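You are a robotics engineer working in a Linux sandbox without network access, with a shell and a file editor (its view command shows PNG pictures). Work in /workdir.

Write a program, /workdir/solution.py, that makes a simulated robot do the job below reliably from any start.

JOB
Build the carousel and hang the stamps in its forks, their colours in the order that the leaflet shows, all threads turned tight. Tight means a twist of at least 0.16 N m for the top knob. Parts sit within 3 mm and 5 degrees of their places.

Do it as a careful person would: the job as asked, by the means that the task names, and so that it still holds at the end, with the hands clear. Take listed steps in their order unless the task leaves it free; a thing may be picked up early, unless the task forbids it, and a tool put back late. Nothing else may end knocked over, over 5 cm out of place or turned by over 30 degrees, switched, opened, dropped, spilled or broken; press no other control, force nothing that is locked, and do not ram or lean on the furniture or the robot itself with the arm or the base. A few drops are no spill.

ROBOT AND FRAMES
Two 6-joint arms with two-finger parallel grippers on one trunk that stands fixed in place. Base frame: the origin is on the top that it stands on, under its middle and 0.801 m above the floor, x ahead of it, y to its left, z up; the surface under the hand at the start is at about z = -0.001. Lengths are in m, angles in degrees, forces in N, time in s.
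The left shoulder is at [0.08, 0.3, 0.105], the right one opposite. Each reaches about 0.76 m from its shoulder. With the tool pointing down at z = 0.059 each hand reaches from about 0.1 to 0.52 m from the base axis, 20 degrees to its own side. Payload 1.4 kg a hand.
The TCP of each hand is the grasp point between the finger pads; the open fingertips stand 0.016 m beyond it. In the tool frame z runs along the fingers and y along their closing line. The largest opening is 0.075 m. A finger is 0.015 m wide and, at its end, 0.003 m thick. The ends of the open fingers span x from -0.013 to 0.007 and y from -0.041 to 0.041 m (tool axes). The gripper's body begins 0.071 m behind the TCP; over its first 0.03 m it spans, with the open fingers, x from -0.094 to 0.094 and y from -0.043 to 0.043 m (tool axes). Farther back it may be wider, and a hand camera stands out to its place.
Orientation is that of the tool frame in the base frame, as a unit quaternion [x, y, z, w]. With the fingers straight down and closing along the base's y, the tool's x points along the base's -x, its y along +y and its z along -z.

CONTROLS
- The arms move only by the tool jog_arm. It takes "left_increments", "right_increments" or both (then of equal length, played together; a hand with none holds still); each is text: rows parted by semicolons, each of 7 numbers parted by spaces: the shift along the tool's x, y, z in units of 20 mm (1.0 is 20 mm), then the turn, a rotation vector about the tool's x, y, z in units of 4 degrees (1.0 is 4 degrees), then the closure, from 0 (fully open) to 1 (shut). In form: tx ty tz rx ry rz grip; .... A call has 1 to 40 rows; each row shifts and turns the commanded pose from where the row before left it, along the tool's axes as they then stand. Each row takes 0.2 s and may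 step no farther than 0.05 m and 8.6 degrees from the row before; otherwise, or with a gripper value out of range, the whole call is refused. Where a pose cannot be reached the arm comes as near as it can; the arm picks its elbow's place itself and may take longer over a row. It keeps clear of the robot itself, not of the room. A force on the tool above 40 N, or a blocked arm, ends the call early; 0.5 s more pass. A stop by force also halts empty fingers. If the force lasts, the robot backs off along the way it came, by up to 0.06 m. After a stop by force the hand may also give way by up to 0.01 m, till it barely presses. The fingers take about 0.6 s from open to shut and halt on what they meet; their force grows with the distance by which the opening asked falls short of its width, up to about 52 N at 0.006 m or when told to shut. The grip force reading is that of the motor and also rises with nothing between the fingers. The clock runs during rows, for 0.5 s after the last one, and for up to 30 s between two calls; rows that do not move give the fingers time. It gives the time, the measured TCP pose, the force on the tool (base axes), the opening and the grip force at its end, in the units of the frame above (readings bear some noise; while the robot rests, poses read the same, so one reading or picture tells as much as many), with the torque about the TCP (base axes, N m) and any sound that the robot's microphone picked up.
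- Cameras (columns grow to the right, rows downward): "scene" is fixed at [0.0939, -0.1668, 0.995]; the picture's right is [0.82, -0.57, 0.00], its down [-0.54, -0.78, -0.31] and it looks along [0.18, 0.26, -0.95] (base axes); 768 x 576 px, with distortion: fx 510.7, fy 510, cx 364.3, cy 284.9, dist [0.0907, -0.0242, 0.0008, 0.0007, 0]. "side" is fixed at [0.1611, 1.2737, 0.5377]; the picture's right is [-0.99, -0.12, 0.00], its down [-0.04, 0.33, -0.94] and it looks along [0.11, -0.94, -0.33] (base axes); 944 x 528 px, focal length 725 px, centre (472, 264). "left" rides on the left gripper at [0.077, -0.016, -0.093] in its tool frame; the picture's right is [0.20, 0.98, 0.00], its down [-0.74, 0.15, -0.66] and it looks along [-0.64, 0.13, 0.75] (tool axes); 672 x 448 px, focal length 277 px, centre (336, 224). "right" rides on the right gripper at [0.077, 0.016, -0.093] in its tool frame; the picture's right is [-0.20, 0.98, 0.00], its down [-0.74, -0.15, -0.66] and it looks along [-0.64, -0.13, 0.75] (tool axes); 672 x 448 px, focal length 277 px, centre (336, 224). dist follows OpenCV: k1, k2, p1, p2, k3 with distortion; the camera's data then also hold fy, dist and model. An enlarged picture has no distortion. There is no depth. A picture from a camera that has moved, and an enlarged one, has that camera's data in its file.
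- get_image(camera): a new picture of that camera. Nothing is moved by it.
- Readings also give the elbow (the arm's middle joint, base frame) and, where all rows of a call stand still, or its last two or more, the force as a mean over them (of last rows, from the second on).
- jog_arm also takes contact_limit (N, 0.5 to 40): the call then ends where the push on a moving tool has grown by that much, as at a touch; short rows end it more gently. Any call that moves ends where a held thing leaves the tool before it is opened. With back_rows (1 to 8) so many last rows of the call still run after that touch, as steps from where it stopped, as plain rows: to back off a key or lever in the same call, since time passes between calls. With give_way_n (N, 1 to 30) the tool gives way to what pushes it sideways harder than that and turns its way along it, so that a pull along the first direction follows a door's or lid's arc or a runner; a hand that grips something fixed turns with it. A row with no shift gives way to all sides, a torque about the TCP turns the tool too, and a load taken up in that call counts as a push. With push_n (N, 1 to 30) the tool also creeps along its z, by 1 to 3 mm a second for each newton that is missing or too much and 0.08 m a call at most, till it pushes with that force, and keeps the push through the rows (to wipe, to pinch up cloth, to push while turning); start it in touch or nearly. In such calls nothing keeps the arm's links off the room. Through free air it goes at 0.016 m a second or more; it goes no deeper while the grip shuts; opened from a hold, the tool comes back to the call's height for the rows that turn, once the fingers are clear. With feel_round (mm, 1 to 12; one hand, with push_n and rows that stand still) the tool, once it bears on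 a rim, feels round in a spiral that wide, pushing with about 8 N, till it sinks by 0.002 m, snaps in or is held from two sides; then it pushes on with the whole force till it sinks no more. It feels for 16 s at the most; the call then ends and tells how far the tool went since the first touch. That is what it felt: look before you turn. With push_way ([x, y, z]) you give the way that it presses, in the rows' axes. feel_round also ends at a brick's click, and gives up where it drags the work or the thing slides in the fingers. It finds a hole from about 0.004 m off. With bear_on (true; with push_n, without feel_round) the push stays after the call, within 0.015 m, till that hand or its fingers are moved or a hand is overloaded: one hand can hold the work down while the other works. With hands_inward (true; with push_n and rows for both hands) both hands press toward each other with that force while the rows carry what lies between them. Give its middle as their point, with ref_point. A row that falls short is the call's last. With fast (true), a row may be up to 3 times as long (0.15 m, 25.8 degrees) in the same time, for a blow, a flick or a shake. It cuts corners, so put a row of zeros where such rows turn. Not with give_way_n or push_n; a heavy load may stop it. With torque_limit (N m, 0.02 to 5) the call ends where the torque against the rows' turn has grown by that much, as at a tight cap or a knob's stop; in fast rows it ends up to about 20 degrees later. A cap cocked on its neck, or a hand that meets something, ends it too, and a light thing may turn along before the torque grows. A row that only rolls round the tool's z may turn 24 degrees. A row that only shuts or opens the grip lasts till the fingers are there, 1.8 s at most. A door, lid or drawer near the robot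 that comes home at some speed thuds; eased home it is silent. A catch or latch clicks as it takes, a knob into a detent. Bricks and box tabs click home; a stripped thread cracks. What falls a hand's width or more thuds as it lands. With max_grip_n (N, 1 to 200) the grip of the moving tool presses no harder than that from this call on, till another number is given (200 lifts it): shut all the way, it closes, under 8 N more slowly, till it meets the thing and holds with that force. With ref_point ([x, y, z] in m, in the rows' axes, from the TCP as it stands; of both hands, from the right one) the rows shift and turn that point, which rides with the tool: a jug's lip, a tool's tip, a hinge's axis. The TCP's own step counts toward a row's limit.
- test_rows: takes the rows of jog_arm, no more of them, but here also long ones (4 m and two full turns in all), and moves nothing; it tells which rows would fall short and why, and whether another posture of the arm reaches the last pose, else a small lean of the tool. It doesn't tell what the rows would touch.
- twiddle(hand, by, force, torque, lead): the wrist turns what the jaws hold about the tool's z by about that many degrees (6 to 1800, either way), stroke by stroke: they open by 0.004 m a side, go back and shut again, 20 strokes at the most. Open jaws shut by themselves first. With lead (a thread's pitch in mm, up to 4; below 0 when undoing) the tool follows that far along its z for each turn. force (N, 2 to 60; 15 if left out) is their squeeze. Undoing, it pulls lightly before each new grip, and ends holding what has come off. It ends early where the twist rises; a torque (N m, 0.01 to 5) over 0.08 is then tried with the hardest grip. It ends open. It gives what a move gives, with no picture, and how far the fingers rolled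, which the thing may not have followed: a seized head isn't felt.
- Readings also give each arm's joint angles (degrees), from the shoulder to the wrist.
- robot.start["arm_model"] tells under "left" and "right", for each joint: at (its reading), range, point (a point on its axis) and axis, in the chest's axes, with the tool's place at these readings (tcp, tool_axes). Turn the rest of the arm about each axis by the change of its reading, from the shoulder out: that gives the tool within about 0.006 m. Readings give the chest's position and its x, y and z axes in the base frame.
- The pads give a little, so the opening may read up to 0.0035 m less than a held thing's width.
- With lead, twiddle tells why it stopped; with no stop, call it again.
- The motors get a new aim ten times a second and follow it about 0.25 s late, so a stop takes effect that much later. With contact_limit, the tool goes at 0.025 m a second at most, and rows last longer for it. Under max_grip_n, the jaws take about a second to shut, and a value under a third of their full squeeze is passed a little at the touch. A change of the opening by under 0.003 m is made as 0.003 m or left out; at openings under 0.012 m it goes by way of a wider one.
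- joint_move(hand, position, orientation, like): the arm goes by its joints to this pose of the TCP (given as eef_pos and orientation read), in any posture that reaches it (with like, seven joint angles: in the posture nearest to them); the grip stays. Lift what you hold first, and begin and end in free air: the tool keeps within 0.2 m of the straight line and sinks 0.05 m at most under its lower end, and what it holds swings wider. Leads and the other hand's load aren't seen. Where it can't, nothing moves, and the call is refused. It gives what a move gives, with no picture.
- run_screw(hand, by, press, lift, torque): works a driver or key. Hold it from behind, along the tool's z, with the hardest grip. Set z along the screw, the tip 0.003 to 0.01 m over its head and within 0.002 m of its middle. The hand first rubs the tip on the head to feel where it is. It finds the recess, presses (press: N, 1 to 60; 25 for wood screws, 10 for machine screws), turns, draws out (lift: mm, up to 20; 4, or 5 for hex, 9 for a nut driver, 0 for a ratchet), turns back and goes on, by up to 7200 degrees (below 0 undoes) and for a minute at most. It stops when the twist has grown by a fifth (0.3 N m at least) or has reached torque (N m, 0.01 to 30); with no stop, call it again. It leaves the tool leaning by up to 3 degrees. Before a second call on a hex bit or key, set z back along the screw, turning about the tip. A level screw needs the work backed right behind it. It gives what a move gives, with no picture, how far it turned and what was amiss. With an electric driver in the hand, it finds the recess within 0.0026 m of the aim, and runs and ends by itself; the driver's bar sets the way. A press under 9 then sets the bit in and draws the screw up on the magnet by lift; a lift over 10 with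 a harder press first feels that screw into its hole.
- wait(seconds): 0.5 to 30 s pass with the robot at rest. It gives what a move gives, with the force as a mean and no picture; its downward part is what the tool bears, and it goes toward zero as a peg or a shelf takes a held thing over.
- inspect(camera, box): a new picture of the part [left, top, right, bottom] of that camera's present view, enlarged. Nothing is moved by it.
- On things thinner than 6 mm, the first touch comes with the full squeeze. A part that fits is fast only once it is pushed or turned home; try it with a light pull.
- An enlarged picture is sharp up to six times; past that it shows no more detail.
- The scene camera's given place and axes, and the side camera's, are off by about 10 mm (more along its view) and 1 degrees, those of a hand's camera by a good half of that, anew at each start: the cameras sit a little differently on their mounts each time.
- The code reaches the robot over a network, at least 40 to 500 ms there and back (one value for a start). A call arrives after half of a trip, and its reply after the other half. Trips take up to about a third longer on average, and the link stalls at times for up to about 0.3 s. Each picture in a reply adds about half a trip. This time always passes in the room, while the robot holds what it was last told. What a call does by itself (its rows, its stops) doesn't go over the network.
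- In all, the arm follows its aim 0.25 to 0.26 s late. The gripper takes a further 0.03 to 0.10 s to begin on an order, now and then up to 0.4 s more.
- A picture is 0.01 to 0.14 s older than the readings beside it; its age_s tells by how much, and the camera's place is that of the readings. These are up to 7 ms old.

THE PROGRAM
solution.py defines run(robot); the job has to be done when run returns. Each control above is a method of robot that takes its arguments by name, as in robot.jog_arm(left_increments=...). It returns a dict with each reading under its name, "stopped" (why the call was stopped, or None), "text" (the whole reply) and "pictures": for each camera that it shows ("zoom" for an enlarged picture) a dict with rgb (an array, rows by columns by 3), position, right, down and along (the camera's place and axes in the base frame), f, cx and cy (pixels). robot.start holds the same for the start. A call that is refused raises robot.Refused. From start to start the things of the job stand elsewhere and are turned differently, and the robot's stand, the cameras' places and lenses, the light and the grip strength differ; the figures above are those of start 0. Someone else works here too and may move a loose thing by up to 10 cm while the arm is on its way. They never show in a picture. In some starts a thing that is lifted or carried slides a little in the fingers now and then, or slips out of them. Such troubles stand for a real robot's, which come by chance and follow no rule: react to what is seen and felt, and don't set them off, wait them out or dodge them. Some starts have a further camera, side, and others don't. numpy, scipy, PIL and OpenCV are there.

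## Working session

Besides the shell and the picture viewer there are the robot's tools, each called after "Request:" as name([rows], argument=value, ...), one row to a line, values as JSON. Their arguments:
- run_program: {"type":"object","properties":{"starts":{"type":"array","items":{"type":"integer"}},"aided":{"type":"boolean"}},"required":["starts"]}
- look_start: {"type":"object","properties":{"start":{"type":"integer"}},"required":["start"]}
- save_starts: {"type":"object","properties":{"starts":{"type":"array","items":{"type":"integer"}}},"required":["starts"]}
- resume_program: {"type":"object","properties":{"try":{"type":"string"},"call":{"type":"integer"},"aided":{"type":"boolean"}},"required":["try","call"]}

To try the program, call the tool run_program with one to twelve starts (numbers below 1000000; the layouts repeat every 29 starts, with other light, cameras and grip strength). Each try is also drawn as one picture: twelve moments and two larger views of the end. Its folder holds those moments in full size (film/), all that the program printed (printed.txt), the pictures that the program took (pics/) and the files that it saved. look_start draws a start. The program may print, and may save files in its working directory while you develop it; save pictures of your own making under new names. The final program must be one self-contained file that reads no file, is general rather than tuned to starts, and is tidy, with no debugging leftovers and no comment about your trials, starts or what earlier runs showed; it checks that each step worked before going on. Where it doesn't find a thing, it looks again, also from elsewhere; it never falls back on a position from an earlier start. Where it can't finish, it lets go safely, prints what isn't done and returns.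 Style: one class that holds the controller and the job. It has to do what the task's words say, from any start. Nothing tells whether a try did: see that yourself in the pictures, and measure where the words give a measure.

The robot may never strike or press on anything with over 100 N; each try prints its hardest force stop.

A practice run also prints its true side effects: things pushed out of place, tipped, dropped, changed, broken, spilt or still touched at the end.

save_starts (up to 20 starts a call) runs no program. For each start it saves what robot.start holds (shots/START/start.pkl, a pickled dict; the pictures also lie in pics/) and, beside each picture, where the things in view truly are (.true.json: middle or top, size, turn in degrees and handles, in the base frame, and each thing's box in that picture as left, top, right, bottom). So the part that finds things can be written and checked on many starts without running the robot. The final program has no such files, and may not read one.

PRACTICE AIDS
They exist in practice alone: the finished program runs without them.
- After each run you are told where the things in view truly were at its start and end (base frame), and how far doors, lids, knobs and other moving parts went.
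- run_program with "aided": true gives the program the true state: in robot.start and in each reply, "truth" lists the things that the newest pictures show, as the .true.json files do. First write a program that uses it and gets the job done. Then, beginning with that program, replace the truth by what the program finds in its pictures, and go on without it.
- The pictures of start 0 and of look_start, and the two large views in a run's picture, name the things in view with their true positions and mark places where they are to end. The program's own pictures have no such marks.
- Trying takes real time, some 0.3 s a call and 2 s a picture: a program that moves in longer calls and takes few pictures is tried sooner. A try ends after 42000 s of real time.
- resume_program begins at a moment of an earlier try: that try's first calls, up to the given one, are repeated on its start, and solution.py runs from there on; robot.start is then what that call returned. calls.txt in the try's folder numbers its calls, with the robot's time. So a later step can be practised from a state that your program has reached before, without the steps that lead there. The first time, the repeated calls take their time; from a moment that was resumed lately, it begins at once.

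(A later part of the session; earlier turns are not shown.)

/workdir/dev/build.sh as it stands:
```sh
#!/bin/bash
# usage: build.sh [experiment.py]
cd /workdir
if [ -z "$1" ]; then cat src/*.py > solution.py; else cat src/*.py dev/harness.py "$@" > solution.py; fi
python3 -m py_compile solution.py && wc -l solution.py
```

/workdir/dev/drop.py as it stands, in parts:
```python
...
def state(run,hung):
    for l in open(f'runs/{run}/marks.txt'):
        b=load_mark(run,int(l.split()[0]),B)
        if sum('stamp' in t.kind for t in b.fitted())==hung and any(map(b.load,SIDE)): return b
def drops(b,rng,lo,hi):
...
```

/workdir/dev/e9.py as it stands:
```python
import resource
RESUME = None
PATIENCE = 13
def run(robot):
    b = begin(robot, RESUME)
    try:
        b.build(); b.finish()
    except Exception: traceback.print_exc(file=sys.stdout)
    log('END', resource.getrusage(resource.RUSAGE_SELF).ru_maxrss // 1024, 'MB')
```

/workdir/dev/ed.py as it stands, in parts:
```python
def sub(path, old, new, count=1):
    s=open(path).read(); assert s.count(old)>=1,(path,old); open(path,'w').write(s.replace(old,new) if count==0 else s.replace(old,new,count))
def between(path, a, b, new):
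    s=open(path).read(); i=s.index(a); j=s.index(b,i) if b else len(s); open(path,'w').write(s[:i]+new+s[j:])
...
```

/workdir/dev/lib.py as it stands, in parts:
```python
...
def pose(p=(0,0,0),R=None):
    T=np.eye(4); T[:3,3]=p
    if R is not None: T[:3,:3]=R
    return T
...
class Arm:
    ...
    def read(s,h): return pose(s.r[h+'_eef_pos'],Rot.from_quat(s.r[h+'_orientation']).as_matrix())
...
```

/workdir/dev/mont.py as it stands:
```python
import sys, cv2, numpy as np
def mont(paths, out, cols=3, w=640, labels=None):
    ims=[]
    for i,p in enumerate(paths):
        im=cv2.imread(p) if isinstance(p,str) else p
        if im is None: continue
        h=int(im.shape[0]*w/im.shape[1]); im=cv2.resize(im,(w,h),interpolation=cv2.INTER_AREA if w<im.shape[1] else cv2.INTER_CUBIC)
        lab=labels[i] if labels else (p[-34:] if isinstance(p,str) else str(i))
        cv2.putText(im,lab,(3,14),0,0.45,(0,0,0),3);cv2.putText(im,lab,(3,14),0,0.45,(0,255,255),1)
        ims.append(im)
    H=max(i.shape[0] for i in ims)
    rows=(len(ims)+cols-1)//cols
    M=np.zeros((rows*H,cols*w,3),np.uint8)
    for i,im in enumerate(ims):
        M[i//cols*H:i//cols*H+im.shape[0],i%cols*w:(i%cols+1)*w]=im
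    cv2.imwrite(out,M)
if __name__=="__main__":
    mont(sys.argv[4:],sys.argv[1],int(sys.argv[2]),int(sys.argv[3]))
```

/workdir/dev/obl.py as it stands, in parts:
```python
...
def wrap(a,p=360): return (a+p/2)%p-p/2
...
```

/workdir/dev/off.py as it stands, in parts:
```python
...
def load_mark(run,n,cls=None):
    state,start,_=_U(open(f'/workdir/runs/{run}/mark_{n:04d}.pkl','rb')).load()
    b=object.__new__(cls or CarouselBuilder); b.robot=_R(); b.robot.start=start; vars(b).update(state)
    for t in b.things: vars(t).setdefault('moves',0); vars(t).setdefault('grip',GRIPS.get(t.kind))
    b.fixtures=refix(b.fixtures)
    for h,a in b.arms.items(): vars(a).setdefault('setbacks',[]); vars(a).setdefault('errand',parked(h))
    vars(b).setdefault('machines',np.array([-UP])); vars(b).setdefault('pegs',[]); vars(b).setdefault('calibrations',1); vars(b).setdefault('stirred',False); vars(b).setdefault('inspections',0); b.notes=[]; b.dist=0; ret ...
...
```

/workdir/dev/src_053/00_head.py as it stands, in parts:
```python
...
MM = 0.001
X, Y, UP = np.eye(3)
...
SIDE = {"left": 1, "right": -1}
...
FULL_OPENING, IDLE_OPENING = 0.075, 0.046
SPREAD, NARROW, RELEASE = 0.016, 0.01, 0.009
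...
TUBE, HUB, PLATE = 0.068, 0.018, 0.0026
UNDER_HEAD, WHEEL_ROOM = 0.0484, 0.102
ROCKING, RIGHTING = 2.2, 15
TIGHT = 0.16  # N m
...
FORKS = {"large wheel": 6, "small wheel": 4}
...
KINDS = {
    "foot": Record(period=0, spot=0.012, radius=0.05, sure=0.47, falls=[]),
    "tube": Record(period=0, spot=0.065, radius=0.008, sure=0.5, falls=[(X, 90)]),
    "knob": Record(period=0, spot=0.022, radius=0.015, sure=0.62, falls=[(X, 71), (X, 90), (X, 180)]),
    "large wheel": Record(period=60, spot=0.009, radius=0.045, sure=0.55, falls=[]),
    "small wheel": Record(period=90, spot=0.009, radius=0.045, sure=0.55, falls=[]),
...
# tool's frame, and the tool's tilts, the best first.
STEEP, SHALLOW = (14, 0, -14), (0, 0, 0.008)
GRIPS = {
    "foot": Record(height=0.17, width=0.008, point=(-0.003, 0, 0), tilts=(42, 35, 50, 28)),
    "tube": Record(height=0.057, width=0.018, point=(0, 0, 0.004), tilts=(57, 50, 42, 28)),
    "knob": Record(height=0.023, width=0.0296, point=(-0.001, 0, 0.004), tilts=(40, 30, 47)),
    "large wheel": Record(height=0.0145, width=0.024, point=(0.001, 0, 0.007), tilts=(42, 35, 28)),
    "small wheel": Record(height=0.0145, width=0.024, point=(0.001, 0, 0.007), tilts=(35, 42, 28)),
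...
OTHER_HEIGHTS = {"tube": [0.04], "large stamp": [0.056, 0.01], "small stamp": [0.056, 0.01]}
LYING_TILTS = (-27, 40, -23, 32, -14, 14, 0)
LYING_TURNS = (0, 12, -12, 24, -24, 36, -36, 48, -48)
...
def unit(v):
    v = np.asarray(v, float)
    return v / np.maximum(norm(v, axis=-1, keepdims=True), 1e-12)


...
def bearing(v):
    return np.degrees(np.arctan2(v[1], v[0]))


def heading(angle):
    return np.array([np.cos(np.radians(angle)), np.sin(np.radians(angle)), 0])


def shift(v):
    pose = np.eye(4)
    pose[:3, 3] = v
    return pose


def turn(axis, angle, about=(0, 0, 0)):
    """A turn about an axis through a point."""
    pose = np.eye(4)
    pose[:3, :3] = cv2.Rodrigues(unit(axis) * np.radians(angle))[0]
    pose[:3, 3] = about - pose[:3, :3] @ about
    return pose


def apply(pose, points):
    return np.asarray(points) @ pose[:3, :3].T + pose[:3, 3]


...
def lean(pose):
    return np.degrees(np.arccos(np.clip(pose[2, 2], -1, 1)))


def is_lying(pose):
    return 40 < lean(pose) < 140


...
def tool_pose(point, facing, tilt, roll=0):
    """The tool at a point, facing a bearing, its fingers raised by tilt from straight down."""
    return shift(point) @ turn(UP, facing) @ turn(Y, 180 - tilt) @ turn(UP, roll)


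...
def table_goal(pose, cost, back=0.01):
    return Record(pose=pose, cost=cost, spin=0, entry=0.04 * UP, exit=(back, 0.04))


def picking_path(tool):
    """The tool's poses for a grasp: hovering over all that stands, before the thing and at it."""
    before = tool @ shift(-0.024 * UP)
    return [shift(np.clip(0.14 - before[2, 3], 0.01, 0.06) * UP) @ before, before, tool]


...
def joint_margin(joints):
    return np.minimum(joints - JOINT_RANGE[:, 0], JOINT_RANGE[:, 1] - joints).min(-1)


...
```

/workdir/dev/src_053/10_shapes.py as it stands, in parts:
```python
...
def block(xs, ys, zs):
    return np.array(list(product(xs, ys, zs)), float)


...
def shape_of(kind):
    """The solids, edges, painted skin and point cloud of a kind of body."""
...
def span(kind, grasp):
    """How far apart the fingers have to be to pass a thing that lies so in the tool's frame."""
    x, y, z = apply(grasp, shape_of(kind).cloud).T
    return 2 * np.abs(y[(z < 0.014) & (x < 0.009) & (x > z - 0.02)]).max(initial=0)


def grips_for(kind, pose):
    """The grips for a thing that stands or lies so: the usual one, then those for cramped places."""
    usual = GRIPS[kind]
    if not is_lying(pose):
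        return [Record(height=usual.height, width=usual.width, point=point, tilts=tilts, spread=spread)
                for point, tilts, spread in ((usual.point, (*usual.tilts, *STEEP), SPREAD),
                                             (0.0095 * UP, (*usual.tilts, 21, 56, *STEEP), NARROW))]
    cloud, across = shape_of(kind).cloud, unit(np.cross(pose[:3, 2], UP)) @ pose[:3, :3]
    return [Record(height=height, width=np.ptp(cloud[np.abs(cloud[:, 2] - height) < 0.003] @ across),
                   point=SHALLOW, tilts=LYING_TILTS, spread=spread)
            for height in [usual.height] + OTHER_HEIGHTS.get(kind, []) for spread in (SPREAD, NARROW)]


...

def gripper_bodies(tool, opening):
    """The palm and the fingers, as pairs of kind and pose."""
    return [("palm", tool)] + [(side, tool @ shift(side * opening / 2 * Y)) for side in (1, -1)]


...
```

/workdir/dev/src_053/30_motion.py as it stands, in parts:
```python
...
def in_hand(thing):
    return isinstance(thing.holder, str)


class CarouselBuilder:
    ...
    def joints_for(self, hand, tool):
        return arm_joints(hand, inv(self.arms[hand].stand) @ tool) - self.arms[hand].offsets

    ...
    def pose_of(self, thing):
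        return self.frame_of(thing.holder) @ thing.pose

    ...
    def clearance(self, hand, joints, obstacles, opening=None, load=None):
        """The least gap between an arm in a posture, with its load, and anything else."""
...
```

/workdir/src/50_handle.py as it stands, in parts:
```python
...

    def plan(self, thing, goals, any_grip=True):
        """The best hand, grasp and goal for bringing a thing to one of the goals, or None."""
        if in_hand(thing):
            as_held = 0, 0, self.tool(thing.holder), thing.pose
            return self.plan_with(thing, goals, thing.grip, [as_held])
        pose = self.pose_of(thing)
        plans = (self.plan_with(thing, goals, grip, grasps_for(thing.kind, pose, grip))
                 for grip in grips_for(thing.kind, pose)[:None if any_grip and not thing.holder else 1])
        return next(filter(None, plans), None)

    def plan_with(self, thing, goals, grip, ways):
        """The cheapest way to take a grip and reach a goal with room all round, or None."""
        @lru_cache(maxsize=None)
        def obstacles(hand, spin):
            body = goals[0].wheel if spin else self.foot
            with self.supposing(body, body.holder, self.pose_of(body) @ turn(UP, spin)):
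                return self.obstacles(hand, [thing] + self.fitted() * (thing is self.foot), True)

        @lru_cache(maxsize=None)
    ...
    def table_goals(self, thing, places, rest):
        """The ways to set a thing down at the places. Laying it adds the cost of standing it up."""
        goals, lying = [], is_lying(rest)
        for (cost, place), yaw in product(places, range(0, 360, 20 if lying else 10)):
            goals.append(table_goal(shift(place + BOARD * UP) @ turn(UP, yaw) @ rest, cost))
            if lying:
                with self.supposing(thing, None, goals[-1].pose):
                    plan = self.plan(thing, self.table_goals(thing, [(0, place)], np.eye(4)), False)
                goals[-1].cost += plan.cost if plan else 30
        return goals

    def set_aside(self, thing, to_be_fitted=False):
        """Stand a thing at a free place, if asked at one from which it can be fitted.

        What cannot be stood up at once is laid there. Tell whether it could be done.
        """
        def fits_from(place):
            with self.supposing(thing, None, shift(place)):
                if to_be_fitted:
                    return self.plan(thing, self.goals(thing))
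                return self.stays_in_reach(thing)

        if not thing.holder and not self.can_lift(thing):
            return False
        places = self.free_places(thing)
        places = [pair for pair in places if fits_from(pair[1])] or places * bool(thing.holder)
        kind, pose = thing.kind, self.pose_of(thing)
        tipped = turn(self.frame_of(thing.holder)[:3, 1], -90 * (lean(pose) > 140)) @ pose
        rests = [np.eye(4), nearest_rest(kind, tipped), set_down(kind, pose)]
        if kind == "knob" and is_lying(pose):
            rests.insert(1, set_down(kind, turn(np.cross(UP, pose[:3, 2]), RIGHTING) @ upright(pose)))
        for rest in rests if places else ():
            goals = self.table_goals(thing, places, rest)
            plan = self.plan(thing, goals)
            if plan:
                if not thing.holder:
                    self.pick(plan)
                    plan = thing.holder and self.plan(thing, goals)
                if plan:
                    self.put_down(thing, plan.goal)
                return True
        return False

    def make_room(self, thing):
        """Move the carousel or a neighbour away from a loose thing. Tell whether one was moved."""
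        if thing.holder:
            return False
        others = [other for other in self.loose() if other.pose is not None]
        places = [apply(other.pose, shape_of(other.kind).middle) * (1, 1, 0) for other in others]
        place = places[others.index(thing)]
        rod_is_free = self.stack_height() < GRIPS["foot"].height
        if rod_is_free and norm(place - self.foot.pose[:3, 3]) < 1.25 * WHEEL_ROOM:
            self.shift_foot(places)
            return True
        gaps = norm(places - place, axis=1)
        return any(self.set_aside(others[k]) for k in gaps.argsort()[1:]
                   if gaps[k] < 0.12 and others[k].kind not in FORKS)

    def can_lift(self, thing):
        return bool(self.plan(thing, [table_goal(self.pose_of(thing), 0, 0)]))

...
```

View /workdir/dev/m1.png

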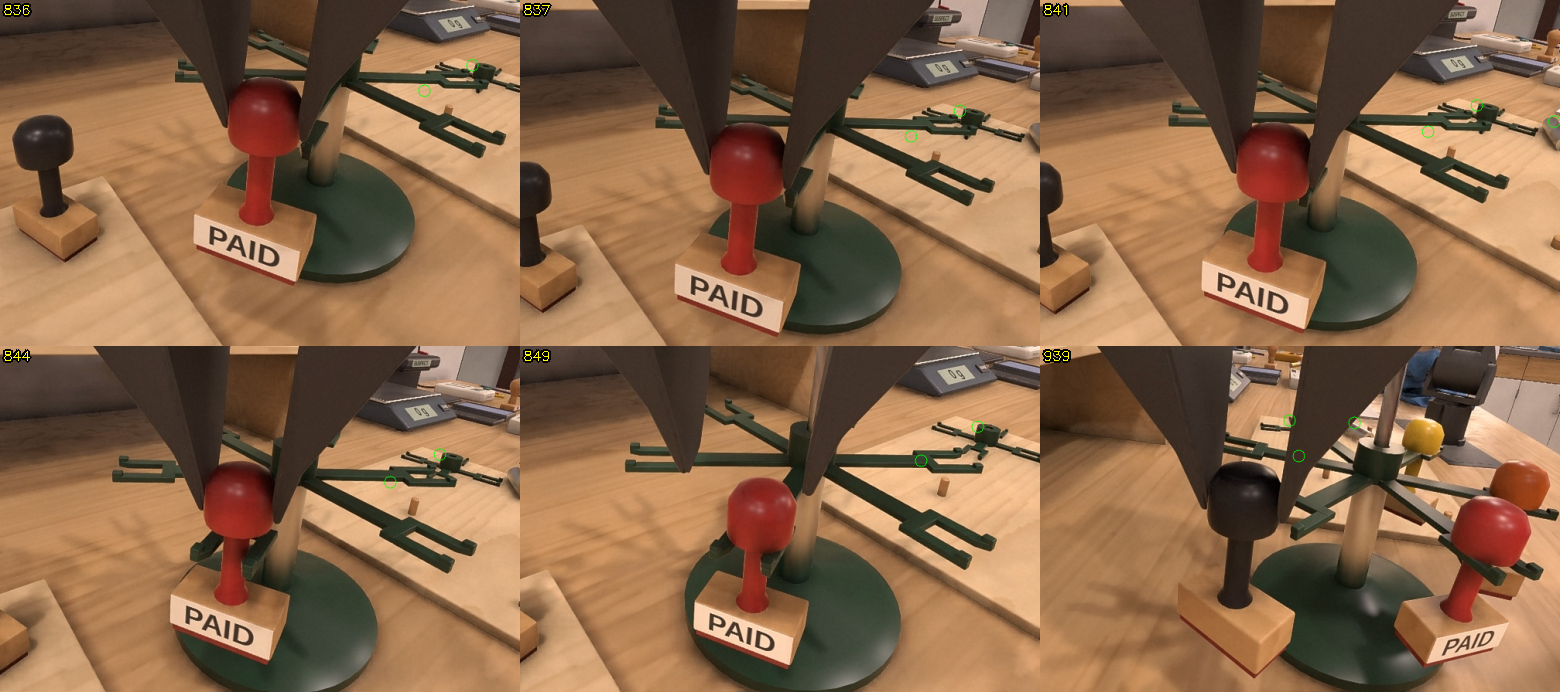

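```bash
cd /workdir && sed -n 262,336p src/22_search.py; cat dev/drop.py | head -50; grep -n -B1 -A12 "^def set_down\|^def nearest_rest" src/*.py | cut -d- -f3- | head -50
```

```text
    blob = cv2.GaussianBlur(dark, (0, 0), 7) - cv2.GaussianBlur(dark, (0, 0), 16)
    rows, columns = np.nonzero((blob >= cv2.dilate(blob, np.ones((25, 25)))) & (blob > 0.02))
    order = np.argsort(-blob[rows, columns])[:5]
    return [frame @ shift((2 * MM * columns[k] - 0.24, 2 * MM * rows[k] - 0.24, 0)) for k in order]


def read_plan(view, frame):
    """Each wheel's colours, anticlockwise, if the drawing there is the view from above."""
    tones = flattened(view, frame, 0.065, 0.5 * MM)
    distances = np.array([colour_distance(tones, paint) for paint in STAMP_PAINTS])
    bright = [paint not in ("black", "white") for paint in STAMP_PAINTS]
    heads = np.max([cv2.GaussianBlur(np.exp(-0.3 * one), (0, 0), 5) for one in distances[bright]], 0)
    middle, reach, best = len(heads) // 2, 26, (0, None)
    for scale in np.arange(0.3, 0.56, 0.01) / (0.5 * MM):
        rings, sums = [], []
        for name, count in FORKS.items():
            angles = np.radians(np.arange(0, 360, 2).reshape(count, -1).T)
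            ring = np.round(scale * FORK_RADIUS[name] * np.dstack([np.sin(angles), np.cos(angles)]))
            rings.append(ring.astype(int) + middle - reach)
            sums.append(np.array([sum(heads[r:r + 2 * reach, c:c + 2 * reach] for r, c in places)
                                  for places in rings[-1]]))
        total = sum(part.max(0) for part in sums)
        at = np.unravel_index(total.argmax(), total.shape)
        if total[at] > best[0]:
            best = total[at], np.vstack([ring[part[:, at[0], at[1]].argmax()] + at
                                         for ring, part in zip(rings, sums)])
    if best[1] is None:
        return None
    costs = np.array([np.median(distances[:, r - 4:r + 5, c - 4:c + 5], (1, 2)) for r, c in best[1]])
    places, paints = linear_sum_assignment(costs)
    if costs[places, paints].max() > 9:
        return None
    names = iter(np.array(list(STAMP_PAINTS))[paints].tolist())
    return {name: [next(names) for _ in range(count)] for name, count in FORKS.items()}


# ------------------------------------------------------------------ obstacles

def planes_of(corners, pose):
    return np.unique(ConvexHull(apply(pose, corners * MM)).equations.round(6), axis=0)


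def robot_fixtures(pose):
    """The arms' bases and the camera's mast."""
    mast = np.vstack([lathe((30, 0), sides=8), lathe((30, 700), sides=8) - 300 * X])
    bases = [block((-41, 41), (-105, 105), (-105, -52)) + arm_base(hand) / MM for hand in SIDE]
    return [planes_of(part, pose) for part in bases + [mast, lathe((55, 0), (50, 70), sides=12)]]


def unexplored_room():
    """The far part of the desk, which the arms keep out of till they know what stands there."""
    return planes_of(block((425, 900), (-1500, 1500), (0, 900)), np.eye(4))


def desk_fixtures(drawing):
    """The leaflet on its riser, the machines beside it and the shelf, from the drawing's frame."""
    edge = apply(drawing, (0.125 - drawing[2, 3]) / drawing[2, 1] * Y)
    pose = shift(edge * (1, 1, 0)) @ turn(UP, bearing(-drawing[:3, 2]))
    sheet = np.array([(x, y, z) for x, z in ((0, 125), (175, 430), (250, 125)) for y in (-120, 310)])
    riser = [block((-29, 250), (-154, 350), (125, 141)), block((-29, 250), (-154, -135), (0, 141)),
             block((-29, 250), (332, 350), (0, 141))]
    machines = [block((5, 400), (-900, -154), (0, 110)), block((-10, 400), (350, 900), (0, 45))]
    shelf = [block((160, 400), (-900, 900), (0, 500)), block((-30, 400), (-900, 900), (500, 800))]
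    return [planes_of(part, pose) for part in [sheet] + riser + machines + shelf]


def distance_to(fixtures, points):
    return np.min([(points @ planes[:, :3].T + planes[:, 3]).max(-1) for planes in fixtures], 0)


def row_of_balls(start, end, radius, count):
    return np.c_[np.linspace(start, end, count), np.full(count, radius)]


@lru_cache(maxsize=64)
"""Monte Carlo: which dropped stamps can be lifted"""
exec(open('dev/off.py').read())
import sys
class B(CarouselBuilder):
    def reaches(s,h,j): return True
def state(run,hung):
    for l in open(f'runs/{run}/marks.txt'):
        b=load_mark(run,int(l.split()[0]),B)
        if sum('stamp' in t.kind for t in b.fitted())==hung and any(map(b.load,SIDE)): return b
def drops(b,rng,lo,hi):
    t=next(filter(None,map(b.load,SIDE))); t.holder=None; t.pose=None
    tree=cKDTree(np.vstack([apply(b.pose_of(o),shape_of(o.kind).cloud) for o in b.known()]+b.pegs)); sh=shape_of(t.kind)
    while True:
        r,a,yaw=rng.uniform((lo,50,0),(hi,280,360)); up=rng.random()<0.2
        P=turn(UP,yaw)@(np.eye(4) if up else turn(X,88)); P=shift(b.foot.pose[:3,3]*(1,1,0)+r*heading(a)-apply(P,sh.middle)+(0.034 if up else 0.012)*UP)@P
        c=apply(P,sh.cloud)
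        if tree.query(c)[0].min()>0.002 and distance_to(b.fixtures,c).min()>0 and norm((c-b.foot.pose[:3,3])[:,:2],axis=1).min()>0.058:
            t.pose=P; yield t,r,a,up,wrap(bearing(P[:3,2])-a)
if __name__=='__main__':
  for run in sys.argv[1:]:
    for hung in (4,8):
        b=state(run,hung); g=drops(b,np.random.default_rng(0),0.07,0.19); R=[]
        for _ in range(30):
            t,r,a,up,rel=next(g); R.append((r,b.can_lift(t)))
        R=np.array(R); print(run,hung,[(lo,'%d/%d'%(R[k,1].sum(),k.sum())) for lo in (70,100,130,160) for k in [(R[:,0]*1000>=lo)&(R[:,0]*1000<lo+30)]],flush=True)

src/22_search.py:119:def set_down(kind, pose):
    """The pose shifted till the thing touches the level z = 0, with its middle over the origin."""
    shape = shape_of(kind)
    return shift(-np.r_[apply(pose, shape.middle)[:2], apply(pose, shape.cloud)[:, 2].min()]) @ pose


src/22_search.py:125:def nearest_rest(kind, pose):
    """The pose into which a thing settles when it is set down."""
    ups = [apply(pose @ turn(UP, yaw), turn(axis, angle)[2, :3]) - pose[:3, 3]
           for axis, angle in [(X, 0)] + KINDS[kind].falls
           for yaw in range(0, 360, KINDS[kind].period or 2)]
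    up = max(ups, key=lambda way: way[2])
    return set_down(kind, turn(np.cross(up, UP), np.degrees(np.arccos(min(up[2], 1)))) @ pose)


def grounded(view, kind, pose):
    """The pose, shifted along the line of sight if it lies below the work top or over a board."""
    lowest = apply(pose, shape_of(kind).cloud)[:, 2].min()
    sight = apply(pose, shape_of(kind).middle) - view.eye
```

```bash
cd /workdir && cat > dev/wide.py <<'EOF'
exec(open('dev/off.py').read())
def last(run): return load_mark(run,max(int(l.split()[0]) for l in open(f'runs/{run}/marks.txt')))
for run,name in (('054_start81','knob'),('052_start54','blue stamp'),('051_start28','green stamp')):
    b=last(run); t=next(t for t in b.things if t.name==name); pose=t.pose; kind=t.kind
    print(run,name,apply(pose,shape_of(kind).middle)*1000,'axis',round(bearing(pose[:3,2])),'foot',b.foot.pose[:3,3]*1000)
    res=[]
    for hand in SIDE:
        obs=b.obstacles(hand,[t],True)
        for h in [GRIPS[kind].height]+OTHER_HEIGHTS.get(kind,[0.008]):
            for facing,tilt,side in product(range(0,360,12),(-27,-14,0,14,28,40,47),(0,-12,12,-24,24)):
                tool=shift(apply(pose,h*UP))@turn(heading(facing),side)@tool_pose(0,facing,tilt)@inv(shift(SHALLOW))
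                J=b.joints_for(hand,np.array(picking_path(tool)))
                if joint_margin(J).min()<5: continue
                sp=span(kind,inv(tool)@pose)
                if sp>0.06: continue
                g=1
                for j in J[::-1]:
                    if g>0: g=min(g,b.clearance(hand,j,obs,sp+0.01))
                res.append((round(g*1000,1),hand,h,facing,round(wrap(facing-bearing(pose[:3,2]),180)),tilt,side,round(sp*1000)))
    res.sort(reverse=True)
    for r in res[:6]: print('  ',*r)
    print('  no side lean:',[r for r in res if r[6]==0][:2])
EOF
time python3 dev/wide.py
```

```text
054_start81 knob [-10.05 -61.71  15.58] axis 74 foot [299.57  92.    -3.43]
   16.3 right 0.008 84 10 40 12 32
   15.8 left 0.008 264 10 0 -24 32
   15.0 left 0.008 252 -2 0 -12 30
   14.6 right 0.008 84 10 40 24 32
   14.4 right 0.008 72 -2 40 24 30
   13.6 right 0.008 72 -2 40 12 29
  no side lean: [(np.float64(9.6), 'left', 0.008, 252, -2, 0, 0, 30), (np.float64(9.0), 'right', 0.008, 96, 22, 40, 0, 38)]
052_start54 blue stamp [438.12 232.27  11.21] axis 60 foot [317.66 144.74  -1.31]
   7.2 left 0.056 108 48 -14 -24 29
   7.1 left 0.0595 108 48 -14 -24 31
   4.3 left 0.01 84 24 -14 -24 46
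   3.6 left 0.056 96 36 0 -24 26
   3.5 left 0.0595 108 48 0 -24 31
   3.5 left 0.0595 96 36 0 -24 30
  no side lean: [(np.float64(-5.2), 'left', 0.01, 84, 24, 14, 0, 43), (np.float64(-5.2), 'left', 0.01, 72, 12, 14, 0, 42)]Traceback (most recent call last):
  File "/workdir/dev/wide.py", line 4, in <module>
    b=last(run); t=next(t for t in b.things if t.name==name); pose=t.pose; kind=t.kind
  File "/workdir/dev/wide.py", line 2, in last
    def last(run): return load_mark(run,max(int(l.split()[0]) for l in open(f'runs/{run}/marks.txt')))
                                                                       ~~~~^^^^^^^^^^^^^^^^^^^^^^^^^
FileNotFoundError: [Errno 2] No such file or directory: 'runs/051_start28/marks.txt'

real	0m9.896s
user	0m9.756s
sys	0m0.108s
```

```bash
cd /workdir && cat > /tmp/p3.py <<'EOF'
exec(open('dev/ed.py').read())
between(S,'def grips_for(kind, pose):','def gripper_bodies(','''def grips_for(kind, pose, askew=False):
    """The grips for a thing that stands or lies so: the usual one, then those for cramped places."""
    usual = GRIPS[kind]
    holds = [(usual.height, usual.width)]
    styles = [(usual.point, (*usual.tilts, *STEEP), SPREAD),
              (TIPS_ONLY, (*usual.tilts, 21, 56, *STEEP), NARROW)]
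    if is_lying(pose):
        cloud, across = shape_of(kind).cloud, unit(np.cross(pose[:3, 2], UP)) @ pose[:3, :3]
        holds = [(height, np.ptp(cloud[np.abs(cloud[:, 2] - height) < 0.003] @ across))
                 for height in [usual.height] + OTHER_HEIGHTS.get(kind, [])]
        styles = [(SHALLOW, LYING_TILTS, SPREAD), (TIPS_ONLY if askew else SHALLOW, LYING_TILTS, NARROW)]
    return [Record(height=height, width=width, point=point, tilts=tilts, spread=spread,
                   cants=CANTS if askew else [0])
            for (height, width), (point, tilts, spread) in product(holds, styles[askew:])]


def grasps_for(kind, pose, grip):
    """The ways to take a grip: cost, opening, the tool's pose and the thing's pose in the tool."""
    poses, ways = [pose] + [pose @ turn(X, 180, TUBE / 2 * UP)] * (kind == "tube"), []
    ground = apply(pose, shape_of(kind).cloud)[:, 2].min()
    for pose in poses if is_lying(pose) else [min(poses, key=lean)]:
        facings, slant = [(0, facing) for facing in range(0, 360, 10)], np.eye(4)
        if is_lying(pose):
            facings = [(abs(angle) / 5, bearing(pose[:3, 2]) + end + angle)
                       for end in (0, 180) for angle in LYING_TURNS]
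        elif kind in FORKS:
            spoke, period = bearing(-pose[:3, 0]), KINDS[kind].period
            facings = [(max(24 - abs(wrap(facing - spoke, period)), 0) / 5, facing)
                       for _, facing in facings]
            slant = turn(np.cross(UP, pose[:3, 2]), wrap(lean(pose), 180))
        handle = shift(apply(pose, grip.height * UP)) @ slant
        for (cost, facing), (rank, tilt), cant in product(facings, enumerate(grip.tilts), grip.cants):
            tool = handle @ turn(heading(facing), cant) @ tool_pose(0, facing, tilt)
            tool = tool @ inv(shift(grip.point))
            excess = max(span(kind, inv(tool) @ pose) - grip.width, 0) * bool(cant or is_lying(pose))
            opening = grip.width + grip.spread + 0.8 * excess
            tips = apply(tool, block((-0.004, 0.007), (-opening / 2, opening / 2), [0.0137]))
            if excess < 1.5 * grip.spread and opening < FULL_OPENING and not (
                    cant and tips[:, 2].min() < ground - MM):
                cost += 0.7 * rank + excess / 0.003 + abs(cant) / 8
                ways.append((cost, opening, tool, inv(tool) @ pose))
    return ways


''')
sub(H,'''STEEP, SHALLOW = (14, 0, -14), (0, 0, 0.008)
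''','''STEEP, CANTS = (14, 0, -14), (10, -10, 18, -18, 26, -26)
SHALLOW, TIPS_ONLY = (0, 0, 0.008), (0, 0, 0.0095)
''')
EOF
cp -r src /tmp/src_before_wide; cat dev/ed.py; python3 /tmp/p3.py; sed -n '/^def grips_for/,/^def hidden/p' src/10_shapes.py | tail -12
cat > dev/wide2.py <<'EOF'
exec(open('dev/drop.py').read().split("if __name__")[0])
def last(run): return load_mark(run,max(int(l.split()[0]) for l in open(f'runs/{run}/marks.txt')),B)
def wide(b,t):
    for g in grips_for(t.kind,t.pose,True):
        w=grasps_for(t.kind,t.pose,g)
        p=w and b.plan_with(t,[table_goal(t.pose,0,0)],g,w)
        if p: return p
if __name__=='__main__':
  for run,name in (('054_start81','knob'),('052_start54','blue stamp')):
    b=last(run); t=next(t for t in b.things if t.name==name); t0=time.time(); p=wide(b,t)
    print(run,b.can_lift(t),p and (p.hand,p.cost,p.grip.height,p.tool[:3,2],p.tool[:3,1],p.opening),time.time()-t0)
EOF
python3 dev/wide2.py
```

```text
def sub(path, old, new, count=1):
    s=open(path).read(); assert s.count(old)>=1,(path,old); open(path,'w').write(s.replace(old,new) if count==0 else s.replace(old,new,count))
def between(path, a, b, new):
    s=open(path).read(); i=s.index(a); j=s.index(b,i) if b else len(s); open(path,'w').write(s[:i]+new+s[j:])
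H,S,V,F,C,M,N,P,J=['/workdir/src/'+x+'.py' for x in ('00_head','10_shapes','20_vision','22_search','25_calib','30_motion','40_sense','50_handle','60_job')]
                    cant and tips[:, 2].min() < ground - MM):
                cost += 0.7 * rank + excess / 0.003 + abs(cant) / 8
                ways.append((cost, opening, tool, inv(tool) @ pose))
    return ways


def gripper_bodies(tool, opening):
    """The palm and the fingers, as pairs of kind and pose."""
    return [("palm", tool)] + [(side, tool @ shift(side * opening / 2 * Y)) for side in (1, -1)]


def hidden(points, eye, kind, pose, margin):
054_start81 False None 2.1419942378997803
052_start54 False ('left', np.float64(29.04892856576769), 0.056, array([ 0.48, -0.1 , -0.87]), array([-0.85, -0.28, -0.44]), np.float64(0.03794830262792054)) 2.476040840148926
```

```bash
cd /workdir && grep -n "askew" src/*.py | cut -c1-140 && cat > /tmp/p4.py <<'EOF'
exec(open('dev/ed.py').read())
sub(S,'''OTHER_HEIGHTS.get(kind, [])]''','''OTHER_HEIGHTS.get(kind, [KNOB_STEM] * askew)]''')
sub(H,'''ROCKING, RIGHTING''','''KNOB_STEM = 0.007
ROCKING, RIGHTING''')
EOF
python3 /tmp/p4.py; python3 dev/wide2.py
cat > dev/wide3.py <<'EOF'
exec(open('dev/wide2.py').read().split("\nif __name__")[0])
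for run in sys.argv[1:]:
    for hung in (4,8):
        b=state(run,hung); g=drops(b,np.random.default_rng(0),0.07,0.22); R=[]
        for _ in range(40):
            t,r,a,up,rel=next(g); c=b.can_lift(t); R.append((r,c,c or bool(wide(b,t))))
        R=np.array(R); print(run,hung,[(lo,'%d,%d/%d'%(R[k,1].sum(),R[k,2].sum(),k.sum())) for lo in (70,100,130,160,190) for k in [(R[:,0]*1000>=lo)&(R[:,0]*1000<lo+30)]],flush=True)
EOF
(timeout 550 python3 dev/wide3.py 054_start79 & timeout 550 python3 dev/wide3.py 054_start80; wait)
```

```text
src/10_shapes.py:151:def grips_for(kind, pose, askew=False):
src/10_shapes.py:161:        styles = [(SHALLOW, LYING_TILTS, SPREAD), (TIPS_ONLY if askew else SHALLOW, LYING_TILTS, NARROW)]
src/10_shapes.py:163:                   cants=CANTS if askew else [0])
src/10_shapes.py:164:            for (height, width), (point, tilts, spread) in product(holds, styles[askew:])]
src/50_handle.py:126:            raise RuntimeError(f"the {thing.name} lies askew in the fingers")
054_start81 False None 2.3045895099639893
052_start54 False ('left', np.float64(29.04892856576769), 0.056, array([ 0.48, -0.1 , -0.87]), array([-0.85, -0.28, -0.44]), np.float64(0.03794830262792054)) 2.2469801902770996
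054_start80 4 [(70, '3,3/3'), (100, '9,9/9'), (130, '11,12/12'), (160, '6,6/6'), (190, '10,10/10')]
054_start79 4 [(70, '0,0/3'), (100, '8,8/8'), (130, '14,14/14'), (160, '6,6/6'), (190, '9,9/9')]
054_start80 8 [(70, '0,0/3'), (100, '8,8/9'), (130, '13,13/13'), (160, '6,6/6'), (190, '8,9/9')]
054_start79 8 [(70, '0,0/4'), (100, '6,7/8'), (130, '12,12/12'), (160, '7,7/7'), (190, '9,9/9')]
```

```bash
cd /workdir && cat > /tmp/p5.py <<'EOF'
exec(open('dev/ed.py').read())
between(S,'def grips_for(kind, pose, askew=False):','def grasps_for(','''def grips_for(kind, pose, canted=False):
    """The grips for a thing that stands or lies so: the usual one, then those for cramped places.

    Canted grips lean to the side, and so get closer to what stands beside the thing.
    """
    usual = GRIPS[kind]
    holds = [(usual.height, usual.width)]
    styles = [(usual.point, (*usual.tilts, *STEEP), SPREAD),
              (TIPS, (*usual.tilts, 21, 56, *STEEP), NARROW)]
    if is_lying(pose):
        cloud, across = shape_of(kind).cloud, unit(np.cross(pose[:3, 2], UP)) @ pose[:3, :3]
        holds = [(height, np.ptp(cloud[np.abs(cloud[:, 2] - height) < 0.003] @ across))
                 for height in [usual.height] + OTHER_HEIGHTS.get(kind, [KNOB_STEM] * canted)]
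        styles = [(SHALLOW, LYING_TILTS, SPREAD), (TIPS if canted else SHALLOW, LYING_TILTS, NARROW)]
    return [Record(height=height, width=width, point=point, tilts=tilts, spread=spread,
                   cants=CANTS if canted else [0])
            for (height, width), (point, tilts, spread) in product(holds, styles[canted:])]


''')
sub(S,'''            if excess < 1.5 * grip.spread and opening < FULL_OPENING and not (
                    cant and tips[:, 2].min() < ground - MM):
''','''            digs_in = cant and tips[:, 2].min() < ground - MM
            if excess < 1.5 * grip.spread and opening < FULL_OPENING and not digs_in:
''')
sub(H,'SHALLOW, TIPS_ONLY','SHALLOW, TIPS')
between(P,'    def plan(self, thing, goals, any_grip=True):','    def plan_with(','''    def plan(self, thing, goals, grips=None):
        """The best hand, grasp and goal for bringing a thing to one of the goals, or None."""
        if in_hand(thing):
            as_held = 0, 0, self.tool(thing.holder), thing.pose
            return self.plan_with(thing, goals, thing.grip, [as_held])
        pose = self.pose_of(thing)
        for grip in grips or grips_for(thing.kind, pose)[:1 if thing.holder else None]:
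            ways = grasps_for(thing.kind, pose, grip)
            plan = ways and self.plan_with(thing, goals, grip, ways)
            if plan:
                return plan
        return None

''')
sub(P,'''                    plan = self.plan(thing, self.table_goals(thing, [(0, place)], np.eye(4)), False)
''','''                    standing = self.table_goals(thing, [(0, place)], np.eye(4))
                    plan = self.plan(thing, standing, grips_for(thing.kind, thing.pose)[:1])
''')
sub(P,'def set_aside(self, thing, to_be_fitted=False):','def set_aside(self, thing, to_be_fitted=False, grips=None):')
sub(P,'if not thing.holder and not self.can_lift(thing):','if not (thing.holder or grips or self.can_lift(thing)):')
sub(P,'''            plan = self.plan(thing, goals)
            if plan:
                if not thing.holder:''','''            plan = self.plan(thing, goals, grips)
            if plan:
                if not thing.holder:''')
sub(P,'''        """Move the carousel or a neighbour away from a loose thing. Tell whether one was moved."""
        if thing.holder:
            return False
''','''        """Move a cramped thing by a canted grip, or the carousel or a neighbour away from it.

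        Tell whether anything was moved.
        """
        if thing.holder:
            return False
        grips = grips_for(thing.kind, thing.pose, True)
        beside = [table_goal(shift(0.012 * heading(angle)) @ thing.pose, 0, 0)
                  for angle in range(0, 360, 60)]
        if self.plan(thing, beside, grips) and self.set_aside(thing, grips=grips):
            return True
''')
EOF
python3 /tmp/p5.py; grep -n "any_grip\|TIPS\b" src/*.py | cut -c1-120
cat > /tmp/k3.py <<'EOF'
exec(open('dev/wide2.py').read().split("\nif __name__")[0])
for run,name in (('054_start81','knob'),('052_start54','blue stamp')):
    b=last(run); t=next(t for t in b.things if t.name==name); t0=time.time()
    p=b.plan(t,[table_goal(shift(0.012 * heading(angle)) @ t.pose, 0, 0) for angle in range(0, 360, 60)],grips_for(t.kind,t.pose,True))
    print(run,b.can_lift(t),p and (p.hand,p.cost,p.grip.height,p.tool[:3,2],p.tool[:3,1],p.opening),time.time()-t0)
EOF
python3 /tmp/k3.py; tail -14 runs/054_start81/marks.txt | head -3; grep -n "Looking" runs/052_start54/log.txt | head -2; cat runs/052_start54/marks.txt | sed -n 19,22p; grep -l "RESUME = '" dev/e*.py | tail -1 | xargs cat | head -12
```

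```text
src/00_head.py:39:FINGERTIPS = np.array([0.002, 0, 0.012])
src/00_head.py:90:SHALLOW, TIPS = (0, 0, 0.008), (0, 0, 0.0095)
src/10_shapes.py:159:              (TIPS, (*usual.tilts, 21, 56, *STEEP), NARROW)]
src/10_shapes.py:164:        styles = [(SHALLOW, LYING_TILTS, SPREAD), (TIPS if canted else SHALLOW, LYING_TILTS, NARROW
src/25_calib.py:98:            wants.append((FINGERTIPS - apply(mount, seen)) / (0.3 * MM))
src/40_sense.py:182:        view = self.look(hand, apply(tool, FINGERTIPS), 0.042)
src/40_sense.py:186:        match = best_first(fine_match(view, "open jaws", guess, (), doubt, FINGERTIPS, -0.014)
src/40_sense.py:188:        return match.score, apply(inv(view.pose) @ match.pose, FINGERTIPS)
054_start81 False ('right', np.float64(4.86153523753856), 0.007, array([ 0.05,  0.65, -0.75]), array([-0.95,  0.27,  0.17]), np.float64(0.029100747264964054)) 2.22113037109375
052_start54 False ('left', np.float64(22.546893314032122), 0.056, array([ 0.48, -0.1 , -0.87]), array([-0.85, -0.28, -0.44]), np.float64(0.03794830262792054)) 2.360764265060425
1326 1326
1359 1359
1386 1386
113:Looking again: the blue stamp slipped out of the fingers.
163:Looking again: the blue stamp cannot be brought to its place.
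700 0700
746 0746
787 0787
825 0825
```

```bash
cd /workdir && sed -e "s#^RESUME = None#RESUME = '054_start81/mark_1359.pkl'\nSTOP = lambda s: s.part('knob') in s.fitted()#" -e 's/PATIENCE = 13/PATIENCE = 9/' dev/e9.py > dev/e18.py && dev/build.sh dev/e18.py && sed -n 1359p runs/054_start81/calls.txt
```

```text
2710 solution.py
1359 1159.0 s wait
```

Request:
resume_program(try="054_start81", call=1359, aided=true)

```text
start 81: the program ran to its end; ended at 1337 s after 129 calls; force stops 0; side effects: none; picture: runs/055_start81/film.png
truly, at the start (base frame, m): carousel foot middle [0.308, 0.085, 0.103], turned -161.0 degrees; spacer tube middle [0.137, -0.163, 0.034], turned 157.0 degrees; large wheel middle [0.333, -0.104, 0.017], turned -11.0 degrees; office stamp middle [0.34, 0.293, 0.042], turned -100.0 degrees; office stamp middle [0.406, 0.294, 0.042], turned 91.0 degrees; office stamp middle [0.364, 0.435, 0.042], turned -100.0 degrees; office stamp middle [0.297, 0.446, 0.042], turned -100.0 degrees; office stamp middle [0.294, 0.317, 0.042], turned 104.0 degrees; office stamp middle [0.387, 0.21, 0.042], turned 10.0 degrees; spacer tube middle [0.218, -0.239, 0.042], turned 77.0 degrees; small wheel middle [0.304, -0.268, 0.017], turned -100.0 degrees; office stamp middle [0.431, 0.423, 0.042], turned -100.0 degrees; office stamp middle [0.285, 0.375, 0.042], turned -100.0 degrees; office stamp middle [0.179, 0.236, 0.011], turned -109.0 degrees; office stamp middle [0.382, 0.353, 0.042], turned -88.0 degrees; top knob middle [0.168, -0.05, 0.016], turned 103.0 degrees
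truly, at the end (base frame, m): carousel foot middle [0.308, 0.085, 0.103], turned -161.0 degrees; spacer tube middle [0.308, 0.085, 0.056], turned -154.0 degrees; large wheel middle [0.308, 0.085, 0.099], turned -133.0 degrees; office stamp middle [0.329, 0.017, 0.079], turned 15.0 degrees; office stamp middle [0.378, 0.068, 0.079], turned -103.0 degrees; office stamp middle [0.358, 0.137, 0.079], turned 135.0 degrees; office stamp middle [0.287, 0.153, 0.079], turned -163.0 degrees; office stamp middle [0.239, 0.103, 0.079], turned 76.0 degrees; office stamp middle [0.259, 0.034, 0.079], turned 137.0 degrees; spacer tube middle [0.308, 0.086, 0.142], turned -146.0 degrees; small wheel middle [0.308, 0.085, 0.185], turned -87.0 degrees; office stamp middle [0.431, 0.423, 0.042], turned -100.0 degrees; office stamp middle [0.285, 0.375, 0.042], turned -100.0 degrees; office stamp middle [0.194, 0.478, 0.034], turned 169.0 degrees; office stamp middle [0.382, 0.353, 0.042], turned -88.0 degrees; top knob middle [0.308, 0.085, 0.218], turned 131.0 degrees
```

```bash
cd /workdir && ls dev && ls src && wc -l src/*.py && cat dev/build.sh && tail -n 60 runs/055_start81/log.txt
```

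```text
F
FT
L
R
S
align.py
bench.py
build.sh
cal.py
caltest.py
dims.py
drop.py
e1.py
e10.py
e11.py
e12.py
e13.py
e14.py
e15.py
e16.py
e17.py
e18.py
e2.py
e3.py
e4.py
e5.py
e6.py
e7.py
e8.py
e9.py
ed.py
exp.py
fake.py
fh.pkl
final_046.py
final_050.py
final_053.py
fiterr.py
harness.py
insp.py
insp2.py
jl.py
judge.py
judge2.py
lag.py
lib.py
m1.png
m2.png
m_s.png
m_w.png
mont.py
obl.py
off.py
p2c.py
pl.py
pm.py
raw.py
rect.py
regress.py
res.sh
rodre.py
seat.py
sfm.py
src_017
src_018
src_021
src_028
src_034
src_035
src_036
src_040
src_046
src_050
src_053
summ.py
tsurvey.py
wide.py
wide2.py
wide3.py
00_head.py
10_shapes.py
20_vision.py
22_search.py
25_calib.py
30_motion.py
40_sense.py
50_handle.py
60_job.py
   303 src/00_head.py
   216 src/10_shapes.py
   197 src/20_vision.py
   365 src/22_search.py
   130 src/25_calib.py
   304 src/30_motion.py
   268 src/40_sense.py
   591 src/50_handle.py
   199 src/60_job.py
  2573 total
#!/bin/bash
# usage: build.sh [experiment.py]
cd /workdir
if [ -z "$1" ]; then cat src/*.py > solution.py; else cat src/*.py dev/harness.py "$@" > solution.py; fi
python3 -m py_compile solution.py && wc -l solution.py
[1408 t1183 c45] PICK knob right cost 34.5 grip 7/10 pick 74/41 place 14/40 [-13. -77.  23.] [ 304. -124.   23.] 0
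[1413 t1232 c46]  see knob [0.82] [-0.9  0.8 -1.1 -0.6  0.2  0.1]
[1415 t1234 c46]  see knob [0.79] [-0.   0.7 -0.2 -0.1 -0.2  0.2]
[1422 t1242 c46]  see knob [0.77] [ 1.1  0.8  0.5  0.3  0.1 -0.2]
[1422 t1242 c46] PUT DOWN knob [ 304. -124.   23.] 90
[1425 t1248 c46]  see knob [0.78] [ 0.2  0.4 -0.6  0.2 -0.2  0.3]
[1434 t1259 c46]  see knob [0.81] [ 0.4 -0.4  1.2  0.5  0.5  0.5]
[1435 t1261 c46] PICK knob right cost 5.8 grip 23/16 pick 15/0 place 53/90 [ 329. -116.   30.] [301.  92. 203.] 0
[1438 t1265 c46]  see knob [0.82] [-1.7 -2.1 -0.8  0.1  0.3 -0.8]
[1440 t1267 c46]  see knob [0.83] [0.8 0.6 0.2 0.1 0.2 0.1]
[1444 t1272 c47]  see knob [0.87] [ 0.5 -0.7  0.3  0.2 -0.3  0.4]
[1448 t1278 c47]  see knob [0.87] [-0.2  0.1 -0.6 -0.5 -0.   0.3]
[1452 t1287 c49]  rod [ -0.   -1.3 223.1] lean 0.6 [0.8, 0.8, 0.69, 0.79, 0.61, 0.69]
[1455 t1290 c50]  rod [  0.1   0.1 211.8] lean 0.5 [0.77, 0.72, 0.7, 0.72, 0.63, 0.69]
[1459 t1297 c50]  down 203 True [-1.3, -1.5, -0.2, 1.9]
[1461 t1297 c52]  rod [ -0.4  -0.7 204.9] lean 0.9 [0.75, 0.74, 0.68, 0.73, 0.53, 0.68]
[1464 t1303 c52]  onrod [0.75]
[1472 t1324 c53]  turn large wheel 0
[1472 t1324 c54]  turn small wheel 0
[1473 t1324 c56]  shows red stamp True [0.83]
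[1473 t1324 c56]  shows orange stamp True [0.7]
[1473 t1324 c56]  shows yellow stamp True [0.77]
[1473 t1324 c56]  shows green stamp True [0.78]
[1473 t1324 c56]  shows blue stamp True [0.7]
[1473 t1324 c56]  shows black stamp True [0.67]
[1484 t1324 c58] find white stamp True (array([417.67, 431.82,  37.53]), 0)
[1485 t1324 c58] find purple stamp True (array([272.61, 383.25,  34.37]), 0)
[1486 t1324 c59] find teal stamp True (array([179.42, 479.98,  34.12]), 1)
[1487 t1324 c59] find pink stamp True (array([369.55, 361.94,  36.25]), 0)
Not done: 4 x small stamp not fitted; the knob is not tight.
[1488 t1337 c60] END 398 MB
```

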